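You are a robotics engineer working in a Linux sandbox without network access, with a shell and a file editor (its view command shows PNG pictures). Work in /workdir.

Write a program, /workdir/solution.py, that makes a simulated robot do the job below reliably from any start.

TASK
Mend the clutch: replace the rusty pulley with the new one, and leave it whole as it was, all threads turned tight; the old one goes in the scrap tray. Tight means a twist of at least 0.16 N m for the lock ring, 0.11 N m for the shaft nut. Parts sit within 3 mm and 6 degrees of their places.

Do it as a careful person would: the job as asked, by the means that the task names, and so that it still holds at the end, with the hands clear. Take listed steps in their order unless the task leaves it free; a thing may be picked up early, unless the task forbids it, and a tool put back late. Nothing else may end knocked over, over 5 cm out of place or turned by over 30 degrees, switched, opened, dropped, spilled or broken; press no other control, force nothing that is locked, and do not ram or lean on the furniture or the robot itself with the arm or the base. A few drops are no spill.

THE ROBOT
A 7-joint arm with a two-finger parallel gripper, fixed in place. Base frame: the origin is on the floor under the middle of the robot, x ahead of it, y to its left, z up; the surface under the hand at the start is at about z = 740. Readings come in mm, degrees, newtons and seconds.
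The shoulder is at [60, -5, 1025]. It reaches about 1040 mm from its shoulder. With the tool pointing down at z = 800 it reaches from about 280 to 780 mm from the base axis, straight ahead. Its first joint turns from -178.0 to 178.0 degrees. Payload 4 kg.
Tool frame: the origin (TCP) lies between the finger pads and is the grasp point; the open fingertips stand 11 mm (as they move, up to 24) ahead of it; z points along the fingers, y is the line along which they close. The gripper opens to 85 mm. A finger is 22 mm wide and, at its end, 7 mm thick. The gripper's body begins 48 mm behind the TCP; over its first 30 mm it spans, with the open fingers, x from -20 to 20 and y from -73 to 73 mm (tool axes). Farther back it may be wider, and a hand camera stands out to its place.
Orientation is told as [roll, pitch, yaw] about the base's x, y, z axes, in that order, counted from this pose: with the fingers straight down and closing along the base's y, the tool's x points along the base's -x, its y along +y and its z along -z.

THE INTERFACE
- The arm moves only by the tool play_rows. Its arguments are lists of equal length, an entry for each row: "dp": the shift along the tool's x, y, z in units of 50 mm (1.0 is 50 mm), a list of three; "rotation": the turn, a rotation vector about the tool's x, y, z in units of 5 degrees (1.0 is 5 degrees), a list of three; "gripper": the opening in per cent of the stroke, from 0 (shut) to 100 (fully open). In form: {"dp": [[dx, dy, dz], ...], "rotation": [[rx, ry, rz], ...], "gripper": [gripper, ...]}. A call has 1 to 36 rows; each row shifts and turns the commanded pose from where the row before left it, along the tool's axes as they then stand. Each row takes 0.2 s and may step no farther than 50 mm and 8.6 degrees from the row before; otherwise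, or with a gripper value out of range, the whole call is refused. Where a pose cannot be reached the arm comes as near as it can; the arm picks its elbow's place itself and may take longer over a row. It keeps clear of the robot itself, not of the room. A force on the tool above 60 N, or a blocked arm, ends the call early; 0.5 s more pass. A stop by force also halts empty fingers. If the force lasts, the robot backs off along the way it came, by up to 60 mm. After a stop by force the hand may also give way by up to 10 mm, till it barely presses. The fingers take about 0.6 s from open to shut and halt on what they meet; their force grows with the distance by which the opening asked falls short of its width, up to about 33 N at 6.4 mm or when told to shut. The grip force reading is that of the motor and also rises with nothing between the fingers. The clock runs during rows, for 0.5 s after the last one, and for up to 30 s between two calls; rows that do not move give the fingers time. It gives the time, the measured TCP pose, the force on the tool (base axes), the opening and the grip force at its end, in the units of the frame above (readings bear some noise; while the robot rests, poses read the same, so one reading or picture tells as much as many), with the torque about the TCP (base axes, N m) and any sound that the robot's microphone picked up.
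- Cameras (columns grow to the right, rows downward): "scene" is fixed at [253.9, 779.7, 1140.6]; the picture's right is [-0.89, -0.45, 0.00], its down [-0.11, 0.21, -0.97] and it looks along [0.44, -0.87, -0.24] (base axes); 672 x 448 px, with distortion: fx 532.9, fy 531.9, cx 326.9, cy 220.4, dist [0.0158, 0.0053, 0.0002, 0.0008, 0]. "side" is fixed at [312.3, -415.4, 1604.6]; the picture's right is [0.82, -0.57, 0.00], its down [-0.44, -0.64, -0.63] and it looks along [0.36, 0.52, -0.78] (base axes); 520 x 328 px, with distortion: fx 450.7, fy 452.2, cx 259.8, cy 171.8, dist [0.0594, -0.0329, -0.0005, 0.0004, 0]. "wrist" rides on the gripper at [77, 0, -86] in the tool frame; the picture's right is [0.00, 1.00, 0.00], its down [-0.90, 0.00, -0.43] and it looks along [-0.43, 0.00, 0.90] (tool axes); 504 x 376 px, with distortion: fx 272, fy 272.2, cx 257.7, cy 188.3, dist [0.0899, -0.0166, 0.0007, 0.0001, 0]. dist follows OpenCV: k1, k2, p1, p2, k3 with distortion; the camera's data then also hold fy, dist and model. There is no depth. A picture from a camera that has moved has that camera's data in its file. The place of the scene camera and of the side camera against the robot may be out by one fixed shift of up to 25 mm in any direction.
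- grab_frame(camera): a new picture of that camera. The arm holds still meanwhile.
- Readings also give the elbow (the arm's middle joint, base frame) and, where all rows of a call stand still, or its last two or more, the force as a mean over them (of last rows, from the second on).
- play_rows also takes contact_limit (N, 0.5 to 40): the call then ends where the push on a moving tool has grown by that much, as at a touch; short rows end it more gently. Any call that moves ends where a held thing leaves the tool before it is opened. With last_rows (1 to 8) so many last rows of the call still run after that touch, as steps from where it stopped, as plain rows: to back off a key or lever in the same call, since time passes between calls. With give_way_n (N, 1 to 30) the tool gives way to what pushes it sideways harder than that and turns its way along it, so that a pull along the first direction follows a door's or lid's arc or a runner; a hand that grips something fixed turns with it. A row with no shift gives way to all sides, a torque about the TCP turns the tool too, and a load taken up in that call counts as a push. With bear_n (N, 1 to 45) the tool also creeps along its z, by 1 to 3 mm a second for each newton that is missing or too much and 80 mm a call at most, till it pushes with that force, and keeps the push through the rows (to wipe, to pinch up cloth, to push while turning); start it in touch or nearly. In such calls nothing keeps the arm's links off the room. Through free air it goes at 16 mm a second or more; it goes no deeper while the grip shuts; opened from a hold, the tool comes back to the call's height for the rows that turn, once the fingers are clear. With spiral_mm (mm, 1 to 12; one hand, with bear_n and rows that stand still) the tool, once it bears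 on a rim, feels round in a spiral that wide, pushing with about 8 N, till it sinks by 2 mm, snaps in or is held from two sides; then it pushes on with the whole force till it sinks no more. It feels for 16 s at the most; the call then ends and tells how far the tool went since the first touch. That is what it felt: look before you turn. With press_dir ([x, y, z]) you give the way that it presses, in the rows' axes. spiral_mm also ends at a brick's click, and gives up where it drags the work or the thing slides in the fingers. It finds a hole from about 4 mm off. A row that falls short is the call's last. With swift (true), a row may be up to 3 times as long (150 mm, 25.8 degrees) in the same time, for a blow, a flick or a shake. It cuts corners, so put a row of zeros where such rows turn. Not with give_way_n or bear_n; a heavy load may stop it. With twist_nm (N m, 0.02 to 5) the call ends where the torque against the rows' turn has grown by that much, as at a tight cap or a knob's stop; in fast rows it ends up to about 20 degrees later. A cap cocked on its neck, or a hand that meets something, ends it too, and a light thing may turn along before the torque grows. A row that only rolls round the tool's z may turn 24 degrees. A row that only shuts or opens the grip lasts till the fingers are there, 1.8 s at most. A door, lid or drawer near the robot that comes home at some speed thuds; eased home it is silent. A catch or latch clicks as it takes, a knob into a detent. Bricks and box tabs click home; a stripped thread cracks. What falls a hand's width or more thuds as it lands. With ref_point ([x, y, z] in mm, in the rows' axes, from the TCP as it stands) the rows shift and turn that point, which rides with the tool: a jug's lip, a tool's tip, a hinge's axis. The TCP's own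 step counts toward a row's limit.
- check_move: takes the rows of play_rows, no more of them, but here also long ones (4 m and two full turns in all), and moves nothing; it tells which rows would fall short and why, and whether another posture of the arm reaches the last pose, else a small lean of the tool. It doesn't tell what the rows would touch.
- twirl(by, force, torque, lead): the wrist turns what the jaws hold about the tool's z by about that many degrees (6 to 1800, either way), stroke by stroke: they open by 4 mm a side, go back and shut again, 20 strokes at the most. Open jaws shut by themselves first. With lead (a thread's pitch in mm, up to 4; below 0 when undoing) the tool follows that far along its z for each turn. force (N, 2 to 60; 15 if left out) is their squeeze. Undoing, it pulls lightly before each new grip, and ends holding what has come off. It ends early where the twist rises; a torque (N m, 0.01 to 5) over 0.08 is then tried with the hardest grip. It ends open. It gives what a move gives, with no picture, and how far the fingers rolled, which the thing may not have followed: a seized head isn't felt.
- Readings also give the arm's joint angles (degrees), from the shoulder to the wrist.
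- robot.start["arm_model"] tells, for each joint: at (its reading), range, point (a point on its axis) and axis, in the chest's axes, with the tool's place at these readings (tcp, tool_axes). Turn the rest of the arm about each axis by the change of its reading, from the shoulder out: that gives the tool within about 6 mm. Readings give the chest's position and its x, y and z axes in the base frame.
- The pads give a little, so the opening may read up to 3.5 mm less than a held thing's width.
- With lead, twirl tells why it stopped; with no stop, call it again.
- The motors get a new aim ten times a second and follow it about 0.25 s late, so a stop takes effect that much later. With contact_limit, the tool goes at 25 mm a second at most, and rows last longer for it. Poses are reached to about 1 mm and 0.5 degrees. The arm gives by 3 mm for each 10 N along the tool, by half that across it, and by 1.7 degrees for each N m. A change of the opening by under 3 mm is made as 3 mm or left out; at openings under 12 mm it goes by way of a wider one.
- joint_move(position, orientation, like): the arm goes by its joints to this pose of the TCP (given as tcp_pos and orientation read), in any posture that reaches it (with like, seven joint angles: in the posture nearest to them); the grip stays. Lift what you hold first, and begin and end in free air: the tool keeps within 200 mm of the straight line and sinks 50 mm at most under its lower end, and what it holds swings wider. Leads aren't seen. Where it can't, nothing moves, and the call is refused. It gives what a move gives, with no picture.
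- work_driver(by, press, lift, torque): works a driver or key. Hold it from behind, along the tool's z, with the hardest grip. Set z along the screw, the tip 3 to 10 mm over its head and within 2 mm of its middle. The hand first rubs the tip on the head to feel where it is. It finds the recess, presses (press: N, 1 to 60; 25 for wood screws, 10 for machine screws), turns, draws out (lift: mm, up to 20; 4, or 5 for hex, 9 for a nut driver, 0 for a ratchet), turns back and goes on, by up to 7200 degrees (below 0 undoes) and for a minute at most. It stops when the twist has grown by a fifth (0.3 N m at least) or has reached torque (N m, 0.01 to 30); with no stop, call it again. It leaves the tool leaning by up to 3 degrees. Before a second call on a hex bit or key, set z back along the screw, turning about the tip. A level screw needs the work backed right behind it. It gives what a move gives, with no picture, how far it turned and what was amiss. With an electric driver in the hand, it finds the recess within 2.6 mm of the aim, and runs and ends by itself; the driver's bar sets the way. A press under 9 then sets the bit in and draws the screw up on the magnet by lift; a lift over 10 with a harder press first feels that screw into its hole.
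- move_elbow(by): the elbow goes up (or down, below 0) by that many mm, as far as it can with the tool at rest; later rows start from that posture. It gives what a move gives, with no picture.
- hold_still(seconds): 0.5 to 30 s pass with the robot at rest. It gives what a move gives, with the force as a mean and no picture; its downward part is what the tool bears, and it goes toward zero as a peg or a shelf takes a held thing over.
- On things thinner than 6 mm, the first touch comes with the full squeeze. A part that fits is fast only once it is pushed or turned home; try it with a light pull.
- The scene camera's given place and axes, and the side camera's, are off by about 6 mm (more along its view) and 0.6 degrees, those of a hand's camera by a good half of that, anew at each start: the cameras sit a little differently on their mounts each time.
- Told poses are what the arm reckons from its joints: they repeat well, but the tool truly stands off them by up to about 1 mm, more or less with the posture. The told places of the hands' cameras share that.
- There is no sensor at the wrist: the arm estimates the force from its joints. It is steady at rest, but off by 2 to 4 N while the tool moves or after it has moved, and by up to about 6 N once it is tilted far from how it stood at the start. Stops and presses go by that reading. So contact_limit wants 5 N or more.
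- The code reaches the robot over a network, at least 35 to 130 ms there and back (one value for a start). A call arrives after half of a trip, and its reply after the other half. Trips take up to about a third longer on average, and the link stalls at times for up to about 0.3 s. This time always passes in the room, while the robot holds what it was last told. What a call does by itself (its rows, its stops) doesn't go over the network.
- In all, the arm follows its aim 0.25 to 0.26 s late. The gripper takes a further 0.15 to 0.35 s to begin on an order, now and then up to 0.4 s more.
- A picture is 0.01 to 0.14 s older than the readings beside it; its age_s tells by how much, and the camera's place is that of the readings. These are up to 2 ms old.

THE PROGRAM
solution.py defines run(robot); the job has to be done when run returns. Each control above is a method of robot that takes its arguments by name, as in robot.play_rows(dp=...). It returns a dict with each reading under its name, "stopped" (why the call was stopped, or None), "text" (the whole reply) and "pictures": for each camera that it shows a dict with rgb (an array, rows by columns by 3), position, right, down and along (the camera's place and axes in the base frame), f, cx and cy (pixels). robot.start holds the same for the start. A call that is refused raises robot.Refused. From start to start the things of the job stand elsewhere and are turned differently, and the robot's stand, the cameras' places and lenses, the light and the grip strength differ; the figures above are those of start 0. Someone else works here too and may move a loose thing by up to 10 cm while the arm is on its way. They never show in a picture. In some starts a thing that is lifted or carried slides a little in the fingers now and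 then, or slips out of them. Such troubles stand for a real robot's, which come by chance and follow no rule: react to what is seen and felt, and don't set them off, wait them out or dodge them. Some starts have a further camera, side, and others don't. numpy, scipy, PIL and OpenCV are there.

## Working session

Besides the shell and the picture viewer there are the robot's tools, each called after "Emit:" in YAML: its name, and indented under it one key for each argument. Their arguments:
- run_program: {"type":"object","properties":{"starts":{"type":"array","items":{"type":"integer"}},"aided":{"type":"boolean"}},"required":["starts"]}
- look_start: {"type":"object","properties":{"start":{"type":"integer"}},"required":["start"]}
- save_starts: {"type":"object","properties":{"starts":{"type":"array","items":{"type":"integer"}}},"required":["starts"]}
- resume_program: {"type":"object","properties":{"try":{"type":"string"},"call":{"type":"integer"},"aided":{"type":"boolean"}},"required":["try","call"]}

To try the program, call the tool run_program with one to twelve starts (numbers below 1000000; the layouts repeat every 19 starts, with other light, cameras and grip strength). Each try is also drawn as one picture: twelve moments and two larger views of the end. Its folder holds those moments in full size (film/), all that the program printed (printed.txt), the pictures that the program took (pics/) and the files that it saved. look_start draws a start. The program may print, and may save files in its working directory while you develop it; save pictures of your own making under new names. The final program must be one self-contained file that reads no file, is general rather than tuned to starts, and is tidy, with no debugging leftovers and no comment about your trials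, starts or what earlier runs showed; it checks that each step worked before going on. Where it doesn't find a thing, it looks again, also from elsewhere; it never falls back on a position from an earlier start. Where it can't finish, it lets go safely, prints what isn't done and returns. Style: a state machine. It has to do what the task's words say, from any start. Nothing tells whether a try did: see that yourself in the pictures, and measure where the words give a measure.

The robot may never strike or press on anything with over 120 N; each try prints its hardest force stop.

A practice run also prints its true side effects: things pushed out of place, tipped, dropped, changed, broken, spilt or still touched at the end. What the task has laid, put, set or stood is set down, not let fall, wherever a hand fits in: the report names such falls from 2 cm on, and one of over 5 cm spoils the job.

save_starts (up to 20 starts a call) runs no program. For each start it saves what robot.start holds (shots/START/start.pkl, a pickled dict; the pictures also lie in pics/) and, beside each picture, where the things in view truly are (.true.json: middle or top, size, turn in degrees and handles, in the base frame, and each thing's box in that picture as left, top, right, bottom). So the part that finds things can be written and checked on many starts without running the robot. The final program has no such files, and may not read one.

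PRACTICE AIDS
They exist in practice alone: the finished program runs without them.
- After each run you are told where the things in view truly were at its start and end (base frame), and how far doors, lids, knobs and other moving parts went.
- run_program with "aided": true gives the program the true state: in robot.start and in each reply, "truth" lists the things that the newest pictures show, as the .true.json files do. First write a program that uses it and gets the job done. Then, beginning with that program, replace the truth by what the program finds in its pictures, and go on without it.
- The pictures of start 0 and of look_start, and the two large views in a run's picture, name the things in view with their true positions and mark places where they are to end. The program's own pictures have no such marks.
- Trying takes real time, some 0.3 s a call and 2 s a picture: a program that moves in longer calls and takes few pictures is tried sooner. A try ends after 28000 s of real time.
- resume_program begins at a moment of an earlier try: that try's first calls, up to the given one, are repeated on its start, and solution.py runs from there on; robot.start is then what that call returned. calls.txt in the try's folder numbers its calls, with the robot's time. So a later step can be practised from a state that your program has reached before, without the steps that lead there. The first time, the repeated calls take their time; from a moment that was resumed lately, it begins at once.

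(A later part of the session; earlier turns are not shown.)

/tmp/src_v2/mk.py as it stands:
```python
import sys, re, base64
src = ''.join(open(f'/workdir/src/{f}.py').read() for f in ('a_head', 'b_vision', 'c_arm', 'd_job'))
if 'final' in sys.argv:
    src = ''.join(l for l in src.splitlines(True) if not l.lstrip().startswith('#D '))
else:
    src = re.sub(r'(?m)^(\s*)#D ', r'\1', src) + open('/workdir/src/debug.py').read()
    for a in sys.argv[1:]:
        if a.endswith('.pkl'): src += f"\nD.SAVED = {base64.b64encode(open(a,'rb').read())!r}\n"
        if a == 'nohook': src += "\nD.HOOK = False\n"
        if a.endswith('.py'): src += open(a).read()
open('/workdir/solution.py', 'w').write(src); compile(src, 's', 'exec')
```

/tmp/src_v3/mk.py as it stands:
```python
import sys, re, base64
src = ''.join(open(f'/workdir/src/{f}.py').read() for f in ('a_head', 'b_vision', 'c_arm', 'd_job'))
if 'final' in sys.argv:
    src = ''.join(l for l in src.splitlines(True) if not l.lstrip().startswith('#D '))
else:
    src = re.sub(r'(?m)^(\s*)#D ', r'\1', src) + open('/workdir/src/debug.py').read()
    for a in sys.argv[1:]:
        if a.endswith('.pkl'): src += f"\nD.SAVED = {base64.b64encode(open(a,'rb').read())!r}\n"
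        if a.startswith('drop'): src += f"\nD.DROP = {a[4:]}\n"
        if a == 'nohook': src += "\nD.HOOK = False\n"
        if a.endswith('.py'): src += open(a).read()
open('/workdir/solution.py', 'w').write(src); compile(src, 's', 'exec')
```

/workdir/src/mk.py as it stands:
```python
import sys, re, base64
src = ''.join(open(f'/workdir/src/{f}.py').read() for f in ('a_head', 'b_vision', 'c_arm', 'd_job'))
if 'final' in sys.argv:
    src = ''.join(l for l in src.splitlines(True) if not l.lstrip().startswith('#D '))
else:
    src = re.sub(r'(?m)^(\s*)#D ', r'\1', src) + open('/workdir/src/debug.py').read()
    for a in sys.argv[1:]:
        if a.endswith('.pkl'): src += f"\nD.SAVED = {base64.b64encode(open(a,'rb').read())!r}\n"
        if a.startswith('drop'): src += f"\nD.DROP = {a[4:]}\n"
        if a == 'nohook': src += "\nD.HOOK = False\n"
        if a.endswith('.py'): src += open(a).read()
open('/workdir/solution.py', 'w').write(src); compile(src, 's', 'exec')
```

```bash
cd /workdir; sed -n 450,870p src/d_job.py; cat src/debug.py
```

```text
    def back_out(self):
        """Takes the open hand away from the side of the clutch and sets it upright."""
        self.arm.shift(-25 * self.arm.rot[:, 2], step=5)
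        self.arm.move(Hook(self.arm, self.axis).pose(70, CLEAR - 20, 55, self.side, self.arm.opening),
                      (self.axis - 70 * heading(self.side) + (CLEAR + 10) * UP, upright(self.side + 90)), step=12)

    def jack_up(self, hook):
        """Works the old pulley up: one fingertip under its rim, the other pad on the shaft's end."""
        arm = self.arm
        hook.to(6, 2, up=12)
        hook.to(6, 1, out=50, up=-4.5)
        hook.to(5, 1, out=44.5)
        hook.to(8, out=43, up=0.5)
        hook.to(4, 2, grip=78, gap=78)
        hook.to(2, 3, grip=62, gap=77)

        def span(slope, rise):
            return (RIM + 4) * sin(slope) + (SHAFT_TIP - rise) * cos(slope)

        def shortfall():
            return (span(hook.slope, 0) - arm.width) / cos(hook.slope)

        def stance(slope, rise):
            bite = min(3 + rise / 2, 8)
            return dict(slope=slope, gap=span(slope, rise + zero) - 0.5,
                        out=44.3 - bite * cos(slope), up=2.5 + rise - bite * sin(slope))

        zero = shortfall()
        for stroke in range(9):
            rise = shortfall() - zero
            #D print("   rise", round(rise, 1), round(zero, 1))
            if not 58 < arm.width < 82:
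                break
            if rise > 13.5 - stroke:
                return
            steps = hook.plan(2, **stance(56.5, rise))
            steps += hook.plan(10 if stroke else 5, side=self.side + (15 if stroke % 2 else -15), **stance(59, rise + 0.5))
            hook.run(steps, grip=arm.width - 13)
        raise Setback("the rusty pulley does not rise")

    def pinch_raised(self, hook):
        """Swings the hand level without letting the pulley down, and shuts it on the rim."""
        arm = self.arm

        def toe(slope):
            """The height of the tip at a slope, with the rim's lower edge where it is now."""
            out, up = hook.tip
            return up + (RIM - out) * math.tan(math.radians(hook.slope)) - 5.7 * math.tan(math.radians(slope))

        hook.to(5, side=self.side, out=39, up=toe(hook.slope) + 2, gap=arm.width)
        for slope in (52, 46, 40, 34, 28):
            span = 46 * sin(slope) + (SHAFT_TIP - toe(slope)) * cos(slope)
            grip = min(span, arm.width + 1) - 4
            hook.to(3, grip=grip, gap=span if slope > 37 else grip, slope=slope, out=35, up=toe(slope) + 3.5)
        for slope in (18, 9, 0):
            hook.to(4, slope=slope, out=hook.tip[0] - 7, up=toe(slope) + 3.5)
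        for gap in (55, 42, 31):
            hook.to(4, 1, grip="gap", gap=gap, out=hook.tip[0] - 5)
        hook.to(2, 3, grip=0, gap=THICK)
        if hook.tip[0] > RIM - 3:
            raise Setback("the rusty pulley is not caught by its rim")

    def lift_off(self, hook):
        """Draws the pinched pulley to the top of the nose; a light pull and a nodding hand keep it from binding."""
        out, goal = hook.tip
        hook.to(3, 1, out=min(out, 41.5) - 2.8, up=goal)
        for _ in range(12):
            up = hook.tip[1]
            if abs(self.arm.width - THICK) > 2.5:
                raise Setback("the rusty pulley is not held by its rim")
            if up > PERCH_HEIGHT - 3:
                return
            if goal > up + 6.5:
                goal = up + 1
            steps = []
            for _ in range(4):
                goal = min(goal + 1.2, PERCH_HEIGHT + 1)
                steps += hook.plan(3, slope=4, up=goal) + hook.plan(4, slope=-5.5)
            hook.run(steps)
        raise Setback("the rusty pulley binds on the nose")

    # ---- parts that have gone astray

    def free_hand(self):
        """Puts down what the hand still holds and takes it clear; tells whether a part was laid on its spot."""
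        arm, part = self.arm, self.held
        if part and self.holds(part):
            place = arm.pos + arm.rot @ [0, part.aside, part.depth]
            if apart(place, self.axis) > 15 or place[2] > self.axis[2] + SHAFT_TIP:
                self.lay(part, self.spots[part])
                return True
            arm.feel_to(self.axis[2] + part.seat + part.depth - 3)
        if part:
            part.place, part.skew, self.held = arm.pos, 0.0, None
        #D D.armed = None
        arm.grip(min(arm.width + 10, STROKE))
        if arm.rot[2, 2] > -cos(28) and np.linalg.norm(arm.pos - self.axis) < 110:
            self.back_out()
        elif arm.pos[2] < self.axis[2] + CLEAR - 10:
            arm.shift(-35 * arm.rot[:, 2], step=7)
            arm.move((self.gate(arm.pos), upright(arm.yaw)))
        return False

    def sightings(self, part, near):
        """Boxes in which a part may lie on the table, as seen from several sides in turn."""
        for offset in ([0, 0], [-110, 0], [0, 130], [0, -130], [110, 0], [-110, 200], [-110, -200]):
            x, y = near[:2] + offset
            middle = np.array([np.clip(x, 400, self.axis[0] + 20), y, self.axis[2] + BOARD_TOP])
            place, score = self.find_loose(self.overview(middle, 280), part, middle, 190)
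            #D print("   sighting", part.name, place, round(score, 2))
            if score > 0.6 * part.looks.least_score:
                yield place + 5 * UP, (15, 15, 20)

    def close_ups(self, point):
        """Pictures of a place from three sides, chosen so that the compressor does not hide it."""
        off_axis = apart(point, self.axis)
        height = 90 if off_axis > 200 else self.axis[2] + CLEAR - point[2]
        swing = lean_to_reach(point + height * UP)
        middle, spread = 180, 115
        if 20 < off_axis < 130:
            middle, spread = np.clip((bearing(point, self.axis) + 180 - bearing(point)) % 360, 75, 285), 60
        pictures = []
        for yaw in (middle + spread, middle, middle - spread):
            self.travel(point + swing @ UP * height, swing @ upright(bearing(point) + yaw), STROKE)
            pictures.append(self.arm.look())
        return pictures

    def locate(self, part, near):
        """The place, low side and tilt of a part that was last near a point."""
        boxes = [[(self.axis + (part.seat + 15) * UP, (50, 50, 40))], self.sightings(part, near)]
        for middle, within in itertools.chain(*(boxes if apart(near, self.axis) < 90 else boxes[::-1])):
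            place, low_side, tilt, score = find_pose(self.close_ups(middle), part.looks, middle, within)
            #D print("   pose", part.name, place, round(low_side), round(tilt), round(score, 2), D.truth(part.name))
            inside = apart(place, self.axis) < 10 and place[2] < self.axis[2] + part.seat - 3
            if score > 0.28 and not inside:
                return place, low_side, 0.0 if part is self.nut else tilt
        raise Setback(f"the {part.name} is nowhere to be seen")

    def salvage(self, part, place, low_side, tilt):
        """Takes a part as it has come to rest; one that is fast on its thread is left there."""
        arm = self.arm
        off_axis, frame = apart(place, self.axis), lean(low_side, -tilt)
        if part.aside and off_axis < 20:
            self.unperch(part, place, tilt, (low_side - self.low_side + 180) % 360 - 180)
            return
        pos, rot = self.choose_grip(part, place, low_side + 90 if part.aside else bearing(place, self.axis) + 180, frame)
        self.travel(pos - HOVER * rot[:, 2], rot, part.width + 14)
        arm.move((pos - 18 * rot[:, 2], rot), step=10)
        arm.follow([(pos, rot)], step=2, contact_limit=7)
        self.take(part)
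        if off_axis > 14:
            arm.shift(20 * UP, step=4)
        elif part.pitch and self.is_fast():
            self.let_go(10)
            self.axis, part.place = np.array([*place[:2], self.axis[2]]), None
            part.undone = np.clip((place[2] - self.axis[2] - part.seat) / part.pitch, 0, part.turns)
        else:
            arm.follow([self.grip_pose(part, place + 8 * UP, frame),
                        self.grip_pose(part, np.array([*self.axis[:2], place[2] + 13]))], step=2, swing=2)
            self.draw_off(part)

    # ---- the states: each does one step and names the next

    def survey(self):
        arm = self.arm
        for x, y in ((610, 30), (610, 230), (610, -170), (480, 30), (480, 280), (480, -220)):
            arm.unwind(np.array([x, y, TABLE + 370]), lean(0, 12) @ upright(180))
            guess = np.array([x + 50, y, TABLE - TABLE_TOP + self.plate.seat])
            place, score = find_round(arm.look(), PLATE_LOOKS, guess, 260)
            #D print("   survey", place, round(score, 2))
            if score > PLATE_LOOKS.least_score:
                self.axis = place - self.plate.seat * UP
                break
        else:
            raise Setback("the clutch is nowhere to be seen")
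        board = self.axis + BOARD_TOP * UP
        picture = self.overview(board, 360)
        self.tray = find_tray(picture, self.axis + TRAY_FLOOR * UP, 330)
        self.new.place, score = self.find_loose(picture, self.new, board, 360)
        #D print("   tray", self.tray, "new", self.new.place, round(score, 2))
        if score < NEW_LOOKS.least_score:
            self.new.place = self.locate(self.new, board + [0, 150, 0])[0]
        if self.tray is None:
            raise Setback("the scrap tray is nowhere to be seen")
        front = self.axis + [-250, 0, TABLE_TOP]
        picture = self.overview(front, 330)
        spots = [front + [0, y, 0] for y in (0, 125, -125, 250, -250)]
        spots.sort(key=lambda spot: not is_bare(picture, spot, 58))
        #D print("   bare", [is_bare(picture, s, 58) for s in spots])
        self.spots = dict(zip((self.nut, self.ring, self.plate, self.new, self.rusty), spots))
        self.spare_spots = [board + [-110, y, 0] for y in (-180, 180)]
        return self.measure

    def measure(self):
        """Finds the axis by touch, and learns from it how the hand's camera sits."""
        arm, plate = self.arm, self.plate
        arm.camera_shift = np.zeros(3)
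        for _ in range(3):
            self.travel(*self.on_axis(SHAFT_TIP + 55), STROKE)
            picture = arm.look()
            place, _ = find_round(picture, PLATE_LOOKS, self.axis + plate.seat * UP, 110)
            moved, self.axis = apart(place, self.axis), place - plate.seat * UP
            if moved < 5:
                break
        seen, score = find_in_depth(picture, PLATE_LOOKS, place, 4, 18)
        #D print("   plate", place, seen, round(score, 2))
        if score < 2 * PLATE_LOOKS.least_score or moved >= 5:
            raise Setback("the clutch is not seen from close by")
        view, self.rivets = arm.rot, rivet_angle(picture, seen)
        top = self.top_height(plate.seat + plate.shelf, 46)
        if abs(top - plate.seat - plate.shelf) > 8:
            raise Setback("the drive plate is not felt where it was seen")
        self.axis[2] += top - plate.seat - plate.shelf
        for yaw in (180, 270, 180):
            arm.move(self.on_axis(plate.seat + plate.depth + 1, yaw), opening=46, step=10)
            arm.grip(0)
            if abs(arm.width - plate.width) > 2:
                raise Setback("the hub is not felt where it was seen")
            across = arm.rot[:, 1] * [1, 1, 0]
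            self.axis = self.axis + across * ((arm.pos - self.axis) @ across)
            #D print("   hub", self.axis, arm.width, arm.reply["force"], arm.reply["gripper_force"])
            arm.grip(46)
        arm.camera_shift = view.T @ (self.axis + plate.seat * UP - seen)
        #D print("   camera", arm.camera_shift)
        return self.remove_nut

    def remove_nut(self):
        if self.nut.place is None:
            self.recentre(self.plate)
            self.unscrew(self.nut)
        self.park(self.nut)
        return self.remove_plate

    def remove_plate(self):
        if self.plate.place is None:
            self.recentre(self.plate)
            self.surround(self.plate)
            self.take(self.plate)
            self.draw_off(self.plate)
        self.park(self.plate)
        return self.remove_ring

    def remove_ring(self):
        if self.ring.place is None:
            self.recentre(self.ring)
            self.unscrew(self.ring)
        self.park(self.ring)
        return self.loosen_pulley

    def loosen_pulley(self):
        """The pulley is too wide for the jaws: it is jacked up and left askew on the nose."""
        if self.rusty.place is not None:
            return self.scrap_pulley
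        self.recentre(self.rusty)
        hook = self.hook_from(out=52, up=67, slope=58, gap=STROKE)
        self.jack_up(hook)
        self.pinch_raised(hook)
        self.lift_off(hook)
        bite = RIM - hook.tip[0]
        way = ((0, 31, -3), (-0.5, 31.5, 7), (-0.5, 31.5, 14), (0, 31, PERCH_TILT), (0, 29, PERCH_TILT))
        self.arm.follow([hook.at_rim(*self.perch(*pose), bite) for pose in way], step=2, swing=2)
        self.arm.follow([hook.at_rim(*self.perch(), bite, gap) for gap in (30, 35, 40)], [30, 35, 40], rest=1)
        self.back_out()
        return self.scrap_pulley

    def scrap_pulley(self):
        self.look_at_tray()
        if self.rusty.place is None:
            place = self.find_perched(self.rusty)
            if place is None:
                raise Setback("the rusty pulley has not stayed up")
            self.unperch(self.rusty, place)
            #D self.has_slid(self.rusty)
        else:
            self.pick(self.rusty)
        self.scrap()
        return self.fetch_pulley

    def fetch_pulley(self):
        """Threads the new pulley over the shaft, and leaves it askew on the nose."""
        arm, new = self.arm, self.new
        if new.place is not None:
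            self.recentre(self.nose)
            self.bring(new, *self.by_wall(new, *self.perch(6, 80, 0)))
            way = ((5.5, 44, 0), (4.5, 37, 10), (3.5, 33, 16), (0, 30, PERCH_TILT), (0, 27, PERCH_TILT))
            if not arm.follow([self.by_wall(new, *self.perch(*pose)) for pose in way], step=2, swing=2, rest=1):
                raise Setback("the new pulley does not get onto the nose")
            #D print("   perch lag", arm.pos - arm.aim[0], arm.reply["force"])
            self.check_held()
            self.let_go(6)
            new.place = None
            arm.shift(-35 * arm.rot[:, 2], step=5)
        return self.seat_pulley

    def seat_pulley(self):
        """Levels the pulley by its rim, and lets it down on the lower finger."""
        arm, new = self.arm, self.new
        if self.find_perched(new) is not None:
            hook = self.hook_from(out=60, up=92, slope=55, gap=50)
            perch = self.perch(0.5, PERCH_HEIGHT, 21)
            arm.move(hook.at_rim(*perch, -15, 50), step=10)
            arm.follow([hook.at_rim(*perch, 8, 50)], step=4, rest=1)
            arm.follow([hook.at_rim(*perch, 8, gap) for gap in (44, 38, 32, THICK)], [44, 38, 32, 0], rest=3)
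            #D D.hook(hook)
            if abs(arm.width - THICK) > 2.5:
                raise Setback("the new pulley is not caught by its rim")
            way = ((-0.8, 31.5, 19), (-1.1, 31, 15), (-1.3, 30, 11), (-1.5, 29, 7), (0, 27.3, 3), (0, 25, 0), (0, 22, 0))
            arm.follow([hook.at_rim(*self.perch(*pose), 8) for pose in way], step=1.5, swing=1)
            hook.stance.update(out=RIM - 8, up=22, slope=0, gap=THICK)
            hook.to(3, 2, grip="gap", gap=34, slope=0, up=23.5)
            hook.to(6, 1, out=44)
            hook.to(20, 1, up=4.7)
            self.back_out()
        if abs(self.top_height(THICK, 44) - THICK) > 1.5:
            raise Setback("the new pulley is not on its seat")
        return self.fit_ring

    def fit_ring(self):
        if self.ring.place is not None:
            self.recentre(self.new)
            self.start_thread(self.ring)
        self.run_down(self.ring)
        return self.fit_plate

    def fit_plate(self):
        arm, plate = self.arm, self.plate
        if plate.place is not None:
            self.recentre(self.ring)
            self.bring(plate, *self.on_axis(SHAFT_TIP + plate.depth + 8))
            home = self.axis[2] + plate.seat + plate.depth
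            for _ in range(4):
                arm.feel_to(home - 6)
                self.check_held()
                #D print("   plate at", arm.pos - self.axis, round(arm.pos[2] - home, 1))
                if arm.pos[2] < home + 2:
                    break
                arm.feel_in(8, 3)
            self.let_go(16)
            plate.place = None
        shelf = plate.seat + plate.shelf
        if abs(self.top_height(shelf, 46) - shelf) > 1.5:
            raise Setback("the drive plate is not on its seat")
        for _ in range(3):
            if not self.recentre(plate):
                raise Setback("the drive plate is not on the shaft")
            off = (rivet_angle(arm.look(), self.axis + plate.seat * UP) - self.rivets + 60) % 120 - 60
            #D print("   rivets off", off)
            if abs(off) < 3:
                break
            self.surround(plate)
            self.take(plate)
            arm.roll(off, swing=4)
            self.let_go(16)
        return self.fit_nut

    def fit_nut(self):
        if self.nut.place is not None:
            self.recentre(self.plate)
            self.start_thread(self.nut)
        self.run_down(self.nut)
        return self.inspect

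    def inspect(self):
        if not self.recentre(self.plate):
            raise Setback("the clutch is not seen whole")
        self.scrap()
        print("The clutch is mended, and the rusty pulley lies in the scrap tray.")
        return None

    def recover(self):
        """Frees the hand and finds the part at work, so that its stage can start anew."""
        part = self.stages[self.stage][0]
        if self.axis is None or self.free_hand() or part is None:
            return self.stage
        place, low_side, tilt = self.locate(part, self.axis if part.place is None else part.place)
        height = place[2] - self.axis[2]
        part.place, part.error = place, np.zeros(3)
        if part.aside and tilt < 10 and height > -5:
            self.top_height(height + THICK, 70, low_side + 90 + 180 * (cos(low_side + 90 - bearing(place)) > 0))
            part.place = None
        elif part is self.plate and tilt < 5 and abs(height - part.seat) < 3:
            part.place = None
        elif part.radius * sin(tilt) > 7 or height > TRAY_FLOOR + 10:
            self.salvage(part, place, low_side, tilt)
            if self.held:
                self.lay(part, self.spots[part])
        else:
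            place[2] = self.axis[2] + (BOARD_TOP if place[0] > self.axis[0] - BOARD_FRONT else TABLE_TOP)
        return self.stage

    def give_up(self):
        stages = list(self.stages)
        print("Not done:", "; ".join(self.stages[stage][1] for stage in stages[stages.index(self.stage):]) + ".")
        for _ in range(3 if self.axis is not None else 0):
            try:
                self.free_hand()
                break
            except (Setback, self.arm.robot.Refused) as setback:
                print(f"The hand is not clear yet: {setback}.")
        return None


def run(robot):
    #D robot = D.wrap(robot)
    job = Job(robot)
    setbacks = Counter()
    state = job.survey
    #D state = D.resume(job) or state
    while state:
        #D D.state(job, state)
        if state in job.stages:
            job.stage = state
        try:
            state = state()
        except (Setback, robot.Refused) as setback:
            print(f"Setback: {setback}.")
            setbacks[job.stage] += 1
            state = job.recover if setbacks[job.stage] < MOST_SETBACKS else job.give_up
    #D D.state(job, job.give_up)

import pickle, base64, json
np.set_printoptions(precision=1, suppress=True, linewidth=200)
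import builtins
def print(*a):
    with open('log.txt', 'a') as f: builtins.print(*a, file=f)
    if str(a[0]).startswith(('Not', 'The clutch')): builtins.print(str(a[0])[:60])
class Proxy:
    def __init__(s, r): s.r = r; s.start = r.start; s.Refused = r.Refused
    def __getattr__(s, k):
        f = getattr(s.r, k)
        def g(**kw):
            if k == 'play_rows' and D.armed is not None:
                kw = dict(kw, gripper=list(kw['gripper']))
                for i, dp in enumerate(kw['dp']):
                    if np.linalg.norm(dp) > 0.01: D.armed[0] -= 1
                    if D.armed[0] < 0:
                        w = min(100, (D.armed[1] + 7) / 0.85); D.armed = None; D.dropping = True
                        kw = {**kw, 'dp': kw['dp'][:i + 2] + [[0, 0, 0]] * 3, 'rotation': kw['rotation'][:i + 2] + [[0, 0, 0]] * 3}
                        n = len(kw['dp']); kw['gripper'] = (kw['gripper'][:max(i - 1, 0)] + [w] * 40)[:n - 1] + [0]
                        for key in ('dp', 'rotation', 'gripper'): kw[key] = kw[key][-36:]
                        break
            rep = f(**kw)
            if D.dropping:
                D.dropping = False; D.calls += 2
                rep = dict(f(dp=[[0, 0, 0]] * 4, rotation=[[0, 0, 0]] * 4, gripper=[0] * 4), stopped='the held thing left the tool (INJECTED)')
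                print('   INJECT', rep['tcp_pos'], D.truth(D.part)); D.calls -= 1
            pass; D.calls += 1; D.time = rep.get('time_s', D.time)
            for t in rep.get('truth') or []: D.T[t['name']] = t
            known = ('stopped','mean force','time_s','tcp_pos','orientation','force:','ft_torque','gripper_width','gripper_force','elbow','chest','joint angles','truth','joints allow','fingers rolled','strokes','picture','camera')
            if k != 'grab_frame':
                for l in rep['text'].split('\n'):
                    if l and not l.startswith(known): print('      >', D.calls, l[:200])
            return rep
        return g
class D:
    armed = None; dropping = False; DROP = 0; part = ''; dropped = set(); SEED = 7
    @staticmethod
    def taken(job):
        key = (job.stage.__name__)
        D.armed = None
        if not D.DROP or key in D.dropped and not D.pending == key: return
        rng = np.random.default_rng(int(abs(job.axis[0] * 1e3 + job.arm.pos[1] * 1e5)) + D.SEED + D.calls)
        if key not in D.dropped:
            D.dropped.add(key); D.left = [int(rng.integers(*D.ROWS.get(key, (3, 45)))), job.held.width] if rng.random() < D.DROP and key in D.ROWS else [-1, 0]; D.pending = key
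        if D.left[0] >= 0: D.armed = D.left; D.part = job.held.name
    pending = None
    ROWS = dict(remove_nut=(13, 36), remove_plate=(12, 40), remove_ring=(13, 45), loosen_pulley=(3, 52), fetch_pulley=(6, 55), fit_ring=(6, 32), fit_plate=(6, 40), fit_nut=(6, 34))
    calls = 0; time = 0; T = {}; n = 0; SAVED = None; name = ''; HOOK = True
    @staticmethod
    def wrap(r):
        D.robot = Proxy(r); D.aided = 'truth' in r.start
        return D.robot
    @staticmethod
    def keep(P, arm):
        D.n += 1
        pickle.dump(dict(P, tcp=arm.pos, R=arm.rot, shift=arm.camera_shift, truth=list(D.T.values()), w=arm.width), open(f'p{D.calls:03d}_{D.name}.pkl', 'wb'))
    @staticmethod
    def truth(*names, grab=True):
        if not D.aided: return ''
        if grab: D.robot.grab_frame(camera='scene')
        return ' | '.join(f"{n.split()[0][:5]} {[int(x) for x in t.get('centre', t.get('top', []))]} y{t.get('yaw', 0):.0f} t{t.get('tilt')}" for n, t in D.T.items() if (n in names if names else n.split()[-1] in ('pulley', 'plate', 'nut', 'ring', 'compressor', 'tray')))
    @staticmethod
    def hook(h):
        a = h.arm; s = h.stance; F = np.array(a.reply['force']); o, u = h.tip
        print(f"      h{D.calls} cmd {s['out']:.1f} {s['up']:.1f} sl {s['slope']:.1f} sd {s['side']:.0f} g {a.opening:.0f} | {o:.1f} {u:.1f} sl {-math.degrees(math.asin(a.rot[2,2])):.1f} P {-F @ heading(s['side']):.1f} T {F @ heading(s['side'] + 90):.1f} Fz {F[2]:.1f} M {np.array(a.reply['ft_torque']) @ heading(s['side'] + 90):.2f} w {a.width} gf {a.reply['gripper_force']} el {a.reply['elbow'][2]:.0f} |", D.truth('rusty pulley' if D.name.startswith('loosen') else 'new pulley', 'small compressor') if D.HOOK else '')
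    @staticmethod
    def state(job, st):
        D.name = st.__name__; t = D.truth()
        print(f"== {D.name} call {D.calls} t={D.time} axis {job.axis} {t}")
        parts = {k: {f: getattr(v, f) for f in ('place', 'yaw', 'error', 'undone', 'skew')} for k, v in vars(job).items() if isinstance(v, Part) and k not in ('pulley', 'held')}
        key = {getattr(job, k): k for k in parts}
        S = dict(name=D.name, calls=D.calls, parts=parts, spots={key[p]: v for p, v in job.spots.items()}, held=key.get(job.held), stage=job.stage.__name__, aim=job.arm.aim, opening=job.arm.opening, shift=job.arm.camera_shift,
                 rest={k: v for k, v in vars(job).items() if k not in parts and k not in ('arm', 'spots', 'held', 'pulley', 'stages') and not callable(v) and k != 'setbacks'})
        pickle.dump(S, open(f's{D.calls:03d}_{D.name}.pkl', 'wb'))
    @staticmethod
    def resume(job):
        if not D.SAVED: return None
        S = pickle.loads(base64.b64decode(D.SAVED)); D.calls = S['calls']
        for k, v in S['parts'].items():
            for f, x in v.items(): setattr(getattr(job, k), f, x)
        for k, v in S['rest'].items(): setattr(job, k, v)
        job.spots = {getattr(job, k): v for k, v in S['spots'].items()}; job.held = getattr(job, S['held']) if S['held'] else None
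        job.stage = getattr(job, S['stage'])
        job.arm.aim = S['aim']; job.arm.opening = S['opening']; job.arm.camera_shift = S['shift']
        return getattr(job, S['name'])
```

```bash
cd /workdir; cp -r src /tmp/src_v4; python3 src/mk.py nohook
```

```text
(no output)
```

Emit:
run_program:
  starts: [19,20,21,22,23,24,25,26,27,28,29,30]
  aided: true

```text
start 19: the program ran to its end; ended at 1158 s after 350 calls; force stops 0; side effects: none; picture: runs/053_start19/film.png
truly, at the start (base frame, mm): new pulley middle [725.0, 283.0, 762.0], turned 34.0 degrees; drive plate middle [661.0, 30.0, 893.0], turned -90.0 degrees; shaft nut middle [661.0, 30.0, 911.0], turned -90.0 degrees; rusty pulley middle [661.0, 30.0, 866.0], turned -90.0 degrees; scrap tray top [681.0, -185.0, 753.0], turned -90.0 degrees
truly, at the end (base frame, mm): new pulley middle [661.0, 31.0, 866.0], turned -61.0 degrees; drive plate middle [661.0, 30.0, 893.0], turned -90.0 degrees; shaft nut middle [661.0, 31.0, 911.0], turned 140.0 degrees; rusty pulley middle [689.0, -187.0, 766.0], turned -39.0 degrees; scrap tray top [681.0, -184.0, 753.0], turned -90.0 degrees; scrap tray middle [681.0, -184.0, 763.0], turned -90.0 degrees; small compressor middle [661.0, 31.0, 833.0], turned -90.0 degrees; clutch repair board middle [646.0, 31.0, 744.0], turned -90.0 degrees; clutch leaflet middle [911.0, 30.0, 873.0], turned -90.0 degrees
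The clutch is mended, and the rusty pulley lies in the scrap

start 20: the program ran to its end; ended at 1124 s after 333 calls; force stops 0; side effects: none; picture: runs/053_start20/film.png
truly, at the start (base frame, mm): new pulley middle [772.0, 136.0, 762.0], turned -21.0 degrees; drive plate middle [711.0, -20.0, 893.0], turned -90.0 degrees; shaft nut middle [711.0, -20.0, 911.0], turned -90.0 degrees; rusty pulley middle [711.0, -20.0, 866.0], turned -90.0 degrees; scrap tray top [731.0, -235.0, 753.0], turned -90.0 degrees
truly, at the end (base frame, mm): new pulley middle [712.0, -19.0, 866.0], turned -115.0 degrees; drive plate middle [713.0, -19.0, 893.0], turned -90.0 degrees; shaft nut middle [712.0, -19.0, 911.0], turned 141.0 degrees; rusty pulley middle [741.0, -235.0, 766.0], turned -28.0 degrees; scrap tray top [732.0, -234.0, 753.0], turned -90.0 degrees; scrap tray middle [732.0, -234.0, 763.0], turned -90.0 degrees; small compressor middle [712.0, -19.0, 833.0], turned -90.0 degrees; clutch repair board middle [697.0, -19.0, 744.0], turned -90.0 degrees; clutch leaflet middle [962.0, -22.0, 873.0], turned -91.0 degrees
The clutch is mended, and the rusty pulley lies in the scrap

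start 21: the program ran to its end; ended at 1140 s after 328 calls; force stops 0; side effects: none; picture: runs/053_start21/film.png
truly, at the start (base frame, mm): new pulley middle [783.0, 229.0, 762.0], turned 166.0 degrees; drive plate middle [711.0, -20.0, 893.0], turned -90.0 degrees; shaft nut middle [711.0, -20.0, 911.0], turned -90.0 degrees; rusty pulley middle [711.0, -20.0, 866.0], turned -90.0 degrees; scrap tray top [731.0, -235.0, 753.0], turned -90.0 degrees; small compressor middle [711.0, -20.0, 833.0], turned -90.0 degrees; clutch repair board middle [696.0, -20.0, 744.0], turned -90.0 degrees
truly, at the end (base frame, mm): new pulley middle [711.0, -19.0, 866.0], turned 66.0 degrees; drive plate middle [711.0, -19.0, 893.0], turned -90.0 degrees; shaft nut middle [711.0, -19.0, 911.0], turned 142.0 degrees; rusty pulley middle [736.0, -236.0, 766.0], turned -27.0 degrees; scrap tray top [731.0, -234.0, 753.0], turned -90.0 degrees; scrap tray middle [731.0, -234.0, 763.0], turned -90.0 degrees; small compressor middle [711.0, -19.0, 833.0], turned -90.0 degrees; clutch repair board middle [696.0, -19.0, 744.0], turned -90.0 degrees; clutch leaflet middle [963.0, -35.0, 873.0], turned -91.0 degrees
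The clutch is mended, and the rusty pulley lies in the scrap

start 22: the program ran to its end; ended at 1432 s after 441 calls; force stops 0; side effects: none; picture: runs/053_start22/film.png
truly, at the start (base frame, mm): new pulley middle [698.0, 293.0, 762.0], turned -107.0 degrees; drive plate middle [661.0, 80.0, 893.0], turned -90.0 degrees; shaft nut middle [661.0, 80.0, 911.0], turned -90.0 degrees; rusty pulley middle [661.0, 80.0, 866.0], turned -90.0 degrees; scrap tray top [681.0, -135.0, 753.0], turned -90.0 degrees
truly, at the end (base frame, mm): new pulley middle [659.0, 77.0, 866.0], turned 155.0 degrees; drive plate middle [659.0, 76.0, 893.0], turned -90.0 degrees; shaft nut middle [659.0, 76.0, 911.0], turned 140.0 degrees; rusty pulley middle [689.0, -135.0, 766.0], turned -25.0 degrees; scrap tray top [682.0, -133.0, 753.0], turned -90.0 degrees; scrap tray middle [682.0, -133.0, 763.0], turned -90.0 degrees; small compressor middle [659.0, 76.0, 833.0], turned -91.0 degrees; clutch repair board middle [647.0, 82.0, 744.0], turned -90.0 degrees; clutch leaflet middle [914.0, 70.0, 873.0], turned -89.0 degrees
The clutch is mended, and the rusty pulley lies in the scrap

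start 23: the program ran to its end; ended at 1106 s after 323 calls; force stops 0; side effects: none; picture: runs/053_start23/film.png
truly, at the start (base frame, mm): new pulley middle [660.0, 114.0, 762.0], turned 131.0 degrees; drive plate middle [611.0, -120.0, 893.0], turned -90.0 degrees; shaft nut middle [611.0, -120.0, 911.0], turned -90.0 degrees; rusty pulley middle [611.0, -120.0, 866.0], turned -90.0 degrees; scrap tray top [631.0, -335.0, 753.0], turned -90.0 degrees; small compressor middle [611.0, -120.0, 833.0], turned -90.0 degrees; clutch repair board middle [596.0, -120.0, 744.0], turned -90.0 degrees; scrap tray middle [631.0, -335.0, 763.0], turned -90.0 degrees
truly, at the end (base frame, mm): new pulley middle [612.0, -119.0, 866.0], turned 27.0 degrees; drive plate middle [612.0, -119.0, 893.0], turned -90.0 degrees; shaft nut middle [612.0, -119.0, 911.0], turned -159.0 degrees; rusty pulley middle [638.0, -338.0, 766.0], turned -26.0 degrees; scrap tray top [632.0, -334.0, 753.0], turned -90.0 degrees; scrap tray middle [632.0, -334.0, 763.0], turned -90.0 degrees; small compressor middle [612.0, -119.0, 833.0], turned -90.0 degrees; clutch repair board middle [597.0, -119.0, 744.0], turned -90.0 degrees; clutch leaflet middle [867.0, -136.0, 873.0], turned -88.0 degrees
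The clutch is mended, and the rusty pulley lies in the scrap

start 24: the program ran to its end; ended at 1251 s after 382 calls; force stops 0; side effects: none; picture: runs/053_start24/film.png
truly, at the start (base frame, mm): new pulley middle [713.0, 305.0, 762.0], turned 126.0 degrees; drive plate middle [661.0, 80.0, 893.0], turned -90.0 degrees; shaft nut middle [661.0, 80.0, 911.0], turned -90.0 degrees; rusty pulley middle [661.0, 80.0, 866.0], turned -90.0 degrees; scrap tray top [681.0, -135.0, 753.0], turned -90.0 degrees; small compressor middle [661.0, 80.0, 833.0], turned -90.0 degrees; scrap tray middle [681.0, -135.0, 763.0], turned -90.0 degrees
truly, at the end (base frame, mm): new pulley middle [662.0, 82.0, 866.0], turned 28.0 degrees; drive plate middle [662.0, 82.0, 893.0], turned -90.0 degrees; shaft nut middle [662.0, 82.0, 911.0], turned 139.0 degrees; rusty pulley middle [687.0, -133.0, 766.0], turned -38.0 degrees; scrap tray top [682.0, -133.0, 753.0], turned -90.0 degrees; scrap tray middle [682.0, -133.0, 763.0], turned -90.0 degrees; small compressor middle [662.0, 82.0, 833.0], turned -90.0 degrees; clutch repair board middle [647.0, 82.0, 744.0], turned -90.0 degrees; clutch leaflet middle [911.0, 80.0, 873.0], turned -90.0 degrees
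The clutch is mended, and the rusty pulley lies in the scrap

start 25: the program ran to its end; ended at 1089 s after 328 calls; force stops 0; side effects: none; picture: runs/053_start25/film.png
truly, at the start (base frame, mm): new pulley middle [591.0, 187.0, 762.0], turned 126.0 degrees; drive plate middle [661.0, 30.0, 893.0], turned -90.0 degrees; shaft nut middle [661.0, 30.0, 911.0], turned -90.0 degrees; rusty pulley middle [661.0, 30.0, 866.0], turned -90.0 degrees; scrap tray top [681.0, -185.0, 753.0], turned -90.0 degrees
truly, at the end (base frame, mm): new pulley middle [661.0, 30.0, 866.0], turned 31.0 degrees; drive plate middle [661.0, 30.0, 893.0], turned -90.0 degrees; shaft nut middle [661.0, 30.0, 911.0], turned 141.0 degrees; rusty pulley middle [686.0, -186.0, 766.0], turned -29.0 degrees; scrap tray top [681.0, -185.0, 753.0], turned -90.0 degrees; scrap tray middle [681.0, -185.0, 763.0], turned -90.0 degrees; small compressor middle [661.0, 30.0, 833.0], turned -90.0 degrees; clutch repair board middle [646.0, 30.0, 744.0], turned -90.0 degrees; clutch leaflet middle [911.0, 30.0, 873.0], turned -90.0 degrees
The clutch is mended, and the rusty pulley lies in the scrap

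start 26: the program ran to its end; ended at 1153 s after 341 calls; force stops 0; side effects: none; picture: runs/053_start26/film.png
truly, at the start (base frame, mm): new pulley middle [667.0, 312.0, 762.0], turned 4.0 degrees; drive plate middle [661.0, 80.0, 893.0], turned -90.0 degrees; shaft nut middle [661.0, 80.0, 911.0], turned -90.0 degrees; rusty pulley middle [661.0, 80.0, 866.0], turned -90.0 degrees; scrap tray top [681.0, -135.0, 753.0], turned -90.0 degrees
truly, at the end (base frame, mm): new pulley middle [661.0, 81.0, 866.0], turned -93.0 degrees; drive plate middle [661.0, 81.0, 893.0], turned -90.0 degrees; shaft nut middle [661.0, 81.0, 911.0], turned 138.0 degrees; rusty pulley middle [686.0, -134.0, 766.0], turned -38.0 degrees; scrap tray top [681.0, -134.0, 753.0], turned -90.0 degrees; scrap tray middle [681.0, -134.0, 763.0], turned -90.0 degrees; small compressor middle [661.0, 81.0, 833.0], turned -91.0 degrees; clutch repair board middle [646.0, 81.0, 744.0], turned -90.0 degrees; clutch leaflet middle [912.0, 61.0, 873.0], turned -91.0 degrees
The clutch is mended, and the rusty pulley lies in the scrap

start 27: the program ran to its end; ended at 1246 s after 383 calls; force stops 1, the hardest at 60 N; side effects: none; picture: runs/053_start27/film.png
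truly, at the start (base frame, mm): new pulley middle [678.0, 170.0, 762.0], turned -45.0 degrees; drive plate middle [611.0, -20.0, 893.0], turned -90.0 degrees; shaft nut middle [611.0, -20.0, 911.0], turned -90.0 degrees; rusty pulley middle [611.0, -20.0, 866.0], turned -90.0 degrees; scrap tray top [631.0, -235.0, 753.0], turned -90.0 degrees
truly, at the end (base frame, mm): new pulley middle [611.0, -17.0, 866.0], turned -140.0 degrees; drive plate middle [612.0, -17.0, 893.0], turned -90.0 degrees; shaft nut middle [612.0, -17.0, 911.0], turned -160.0 degrees; rusty pulley middle [637.0, -234.0, 766.0], turned -31.0 degrees; scrap tray top [632.0, -233.0, 753.0], turned -90.0 degrees; scrap tray middle [632.0, -233.0, 763.0], turned -90.0 degrees; small compressor middle [612.0, -17.0, 833.0], turned -90.0 degrees; clutch repair board middle [597.0, -18.0, 744.0], turned -90.0 degrees; clutch leaflet middle [861.0, -12.0, 873.0], turned -90.0 degrees
The clutch is mended, and the rusty pulley lies in the scrap

start 28: the program ran to its end; ended at 1269 s after 386 calls; force stops 0; side effects: none; picture: runs/053_start28/film.png
truly, at the start (base frame, mm): new pulley middle [632.0, 268.0, 762.0], turned -178.0 degrees; drive plate middle [661.0, 30.0, 893.0], turned -90.0 degrees; shaft nut middle [661.0, 30.0, 911.0], turned -90.0 degrees; rusty pulley middle [661.0, 30.0, 866.0], turned -90.0 degrees; scrap tray top [681.0, -185.0, 753.0], turned -90.0 degrees
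truly, at the end (base frame, mm): new pulley middle [662.0, 32.0, 866.0], turned 78.0 degrees; drive plate middle [662.0, 32.0, 893.0], turned -90.0 degrees; shaft nut middle [662.0, 32.0, 911.0], turned 141.0 degrees; rusty pulley middle [688.0, -185.0, 766.0], turned -34.0 degrees; scrap tray top [682.0, -183.0, 753.0], turned -90.0 degrees; scrap tray middle [682.0, -183.0, 763.0], turned -90.0 degrees; small compressor middle [662.0, 32.0, 833.0], turned -90.0 degrees; clutch repair board middle [647.0, 32.0, 744.0], turned -90.0 degrees; clutch leaflet middle [911.0, 30.0, 873.0], turned -90.0 degrees
The clutch is mended, and the rusty pulley lies in the scrap

start 29: the program ran to its end; ended at 1097 s after 323 calls; force stops 0; side effects: none; picture: runs/053_start29/film.png
truly, at the start (base frame, mm): new pulley middle [714.0, 284.0, 762.0], turned -108.0 degrees; drive plate middle [661.0, 130.0, 893.0], turned -90.0 degrees; shaft nut middle [661.0, 130.0, 911.0], turned -90.0 degrees; rusty pulley middle [661.0, 130.0, 866.0], turned -90.0 degrees; scrap tray top [681.0, -85.0, 753.0], turned -90.0 degrees
truly, at the end (base frame, mm): new pulley middle [661.0, 131.0, 866.0], turned 160.0 degrees; drive plate middle [661.0, 131.0, 893.0], turned -90.0 degrees; shaft nut middle [661.0, 131.0, 911.0], turned 140.0 degrees; rusty pulley middle [687.0, -86.0, 766.0], turned -33.0 degrees; scrap tray top [681.0, -84.0, 753.0], turned -90.0 degrees; scrap tray middle [681.0, -84.0, 763.0], turned -90.0 degrees; small compressor middle [661.0, 131.0, 833.0], turned -90.0 degrees; clutch repair board middle [646.0, 131.0, 744.0], turned -90.0 degrees; clutch leaflet middle [918.0, 133.0, 873.0], turned -91.0 degrees
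The clutch is mended, and the rusty pulley lies in the scrap

start 30: the program ran to its end; ended at 1209 s after 381 calls; force stops 0; side effects: none; picture: runs/053_start30/film.png
truly, at the start (base frame, mm): new pulley middle [640.0, 276.0, 762.0], turned 124.0 degrees; drive plate middle [611.0, 30.0, 893.0], turned -90.0 degrees; shaft nut middle [611.0, 30.0, 911.0], turned -90.0 degrees; rusty pulley middle [611.0, 30.0, 866.0], turned -90.0 degrees; scrap tray top [631.0, -185.0, 753.0], turned -90.0 degrees
truly, at the end (base frame, mm): new pulley middle [611.0, 31.0, 866.0], turned 18.0 degrees; drive plate middle [611.0, 31.0, 893.0], turned -90.0 degrees; shaft nut middle [611.0, 31.0, 911.0], turned 141.0 degrees; rusty pulley middle [636.0, -186.0, 766.0], turned -29.0 degrees; scrap tray top [631.0, -184.0, 753.0], turned -90.0 degrees; scrap tray middle [631.0, -184.0, 763.0], turned -90.0 degrees; small compressor middle [611.0, 31.0, 833.0], turned -90.0 degrees; clutch repair board middle [596.0, 31.0, 744.0], turned -90.0 degrees; clutch leaflet middle [870.0, 17.0, 873.0], turned -91.0 degrees
The clutch is mended, and the rusty pulley lies in the scrap
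```

```bash
cd /workdir; for s in 19 20 21 22 23 24 25 26 27 28 29 30; do echo "-- $s"; grep -E "Setback|stop:|holds a twist|      > " runs/053_start$s/log.txt | cut -c1-170 | head -12; done
```

```text
-- 19
      > 179 heard: thud
   stop: stopped in row 9: the held thing left the tool; the commande [681.5 170.9 967.5]
Setback: the hand was stopped on its way.
The lock ring is down and holds a twist of 0.39 N m.
The shaft nut is down and holds a twist of 0.23 N m.
-- 20
   stop: stopped in row 3: the held thing left the tool; the commande [698.6 -51.3 896.9]
The lock ring is down and holds a twist of 0.47 N m.
The shaft nut is down and holds a twist of 0.29 N m.
-- 21
   stop: stopped in row 3: the held thing left the tool; the commande [694.4 -53.4 899.4]
The lock ring is down and holds a twist of 0.40 N m.
The shaft nut is down and holds a twist of 0.24 N m.
-- 22
Setback: the rusty pulley binds on the nose.
   stop: stopped in row 3: the held thing left the tool; the commande [649.5  45.3 898. ]
Setback: the rusty pulley binds on the nose.
The lock ring is down and holds a twist of 0.62 N m.
The shaft nut is down and holds a twist of 0.22 N m.
-- 23
The lock ring is down and holds a twist of 0.50 N m.
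The shaft nut is down and holds a twist of 0.21 N m.
-- 24
   stop: stopped in row 3: the held thing left the tool; the commande [650.1  44.4 897.7]
Setback: the rusty pulley binds on the nose.
The lock ring is down and holds a twist of 0.53 N m.
The shaft nut is down and holds a twist of 0.27 N m.
-- 25
The lock ring is down and holds a twist of 0.51 N m.
The shaft nut is down and holds a twist of 0.22 N m.
-- 26
The lock ring is down and holds a twist of 0.33 N m.
      > 258 the tool went since the first touch: [0.4, 0.1, -0.1]
   stop: stopped in row 4: it sank and bears again, or is held from t [661.7  81.3 922. ]
      > 261 the tool went since the first touch: [-0.7, -0.3, 0.0]
   stop: stopped in row 4: it sank and bears again, or is held from t [661.2  81.  921.9]
      > 264 the tool went since the first touch: [0.6, 0.2, -0.1]
   stop: stopped in row 4: it sank and bears again, or is held from t [661.8  81.3 921.9]
      > 267 the tool went since the first touch: [-0.6, -0.4, 0.0]
   stop: stopped in row 4: it sank and bears again, or is held from t [661.2  80.8 921.8]
The shaft nut is down and holds a twist of 0.28 N m.
-- 27
   stop: stopped in row 3: the held thing left the tool; the commande [594.4 -51.3 899.4]
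      > 139 stops so far: 1, the hardest at 60 N
   stop: stopped in row 8: the force on the tool passed its limit at  [582.9 -77.4 880.9]
      > 140 stops so far: 1, the hardest at 60 N
      > 141 stops so far: 1, the hardest at 60 N
      > 142 stops so far: 1, the hardest at 60 N
Setback: the rusty pulley binds on the nose.
      > 144 stops so far: 1, the hardest at 60 N
      > 145 stops so far: 1, the hardest at 60 N
      > 146 stops so far: 1, the hardest at 60 N
      > 147 stops so far: 1, the hardest at 60 N
      > 149 stops so far: 1, the hardest at 60 N
-- 28
   stop: stopped in row 3: the held thing left the tool; the commande [646.5  -2.9 898.6]
Setback: the rusty pulley binds on the nose.
   stop: stopped in row 3: the held thing left the tool; the commande [648.1  -2.4 899. ]
The lock ring is down and holds a twist of 0.46 N m.
The shaft nut is down and holds a twist of 0.21 N m.
-- 29
The lock ring is down and holds a twist of 0.46 N m.
The shaft nut is down and holds a twist of 0.25 N m.
-- 30
   stop: stopped in row 4: the held thing left the tool; the commande [362.7 157.7 814.4]
Setback: the lock ring has left the hand.
   stop: stopped in row 1: the held thing left the tool; the commande [363.5 158.3 782. ]
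Setback: the lock ring has left the hand.
The lock ring is down and holds a twist of 0.74 N m.
      > 311 the tool went since the first touch: [-0.5, 0.1, 0.0]
   stop: stopped in row 4: it sank and bears again, or is held from t [610.8  30.8 920.7]
      > 314 the tool went since the first touch: [0.7, 0.2, -0.1]
   stop: stopped in row 4: it sank and bears again, or is held from t [611.6  31.3 920.7]
      > 317 the tool went since the first touch: [-0.8, -0.1, -0.1]
   stop: stopped in row 4: it sank and bears again, or is held from t [610.8  31.1 920.6]
      > 320 the tool went since the first touch: [0.6, 0.2, -0.1]
```

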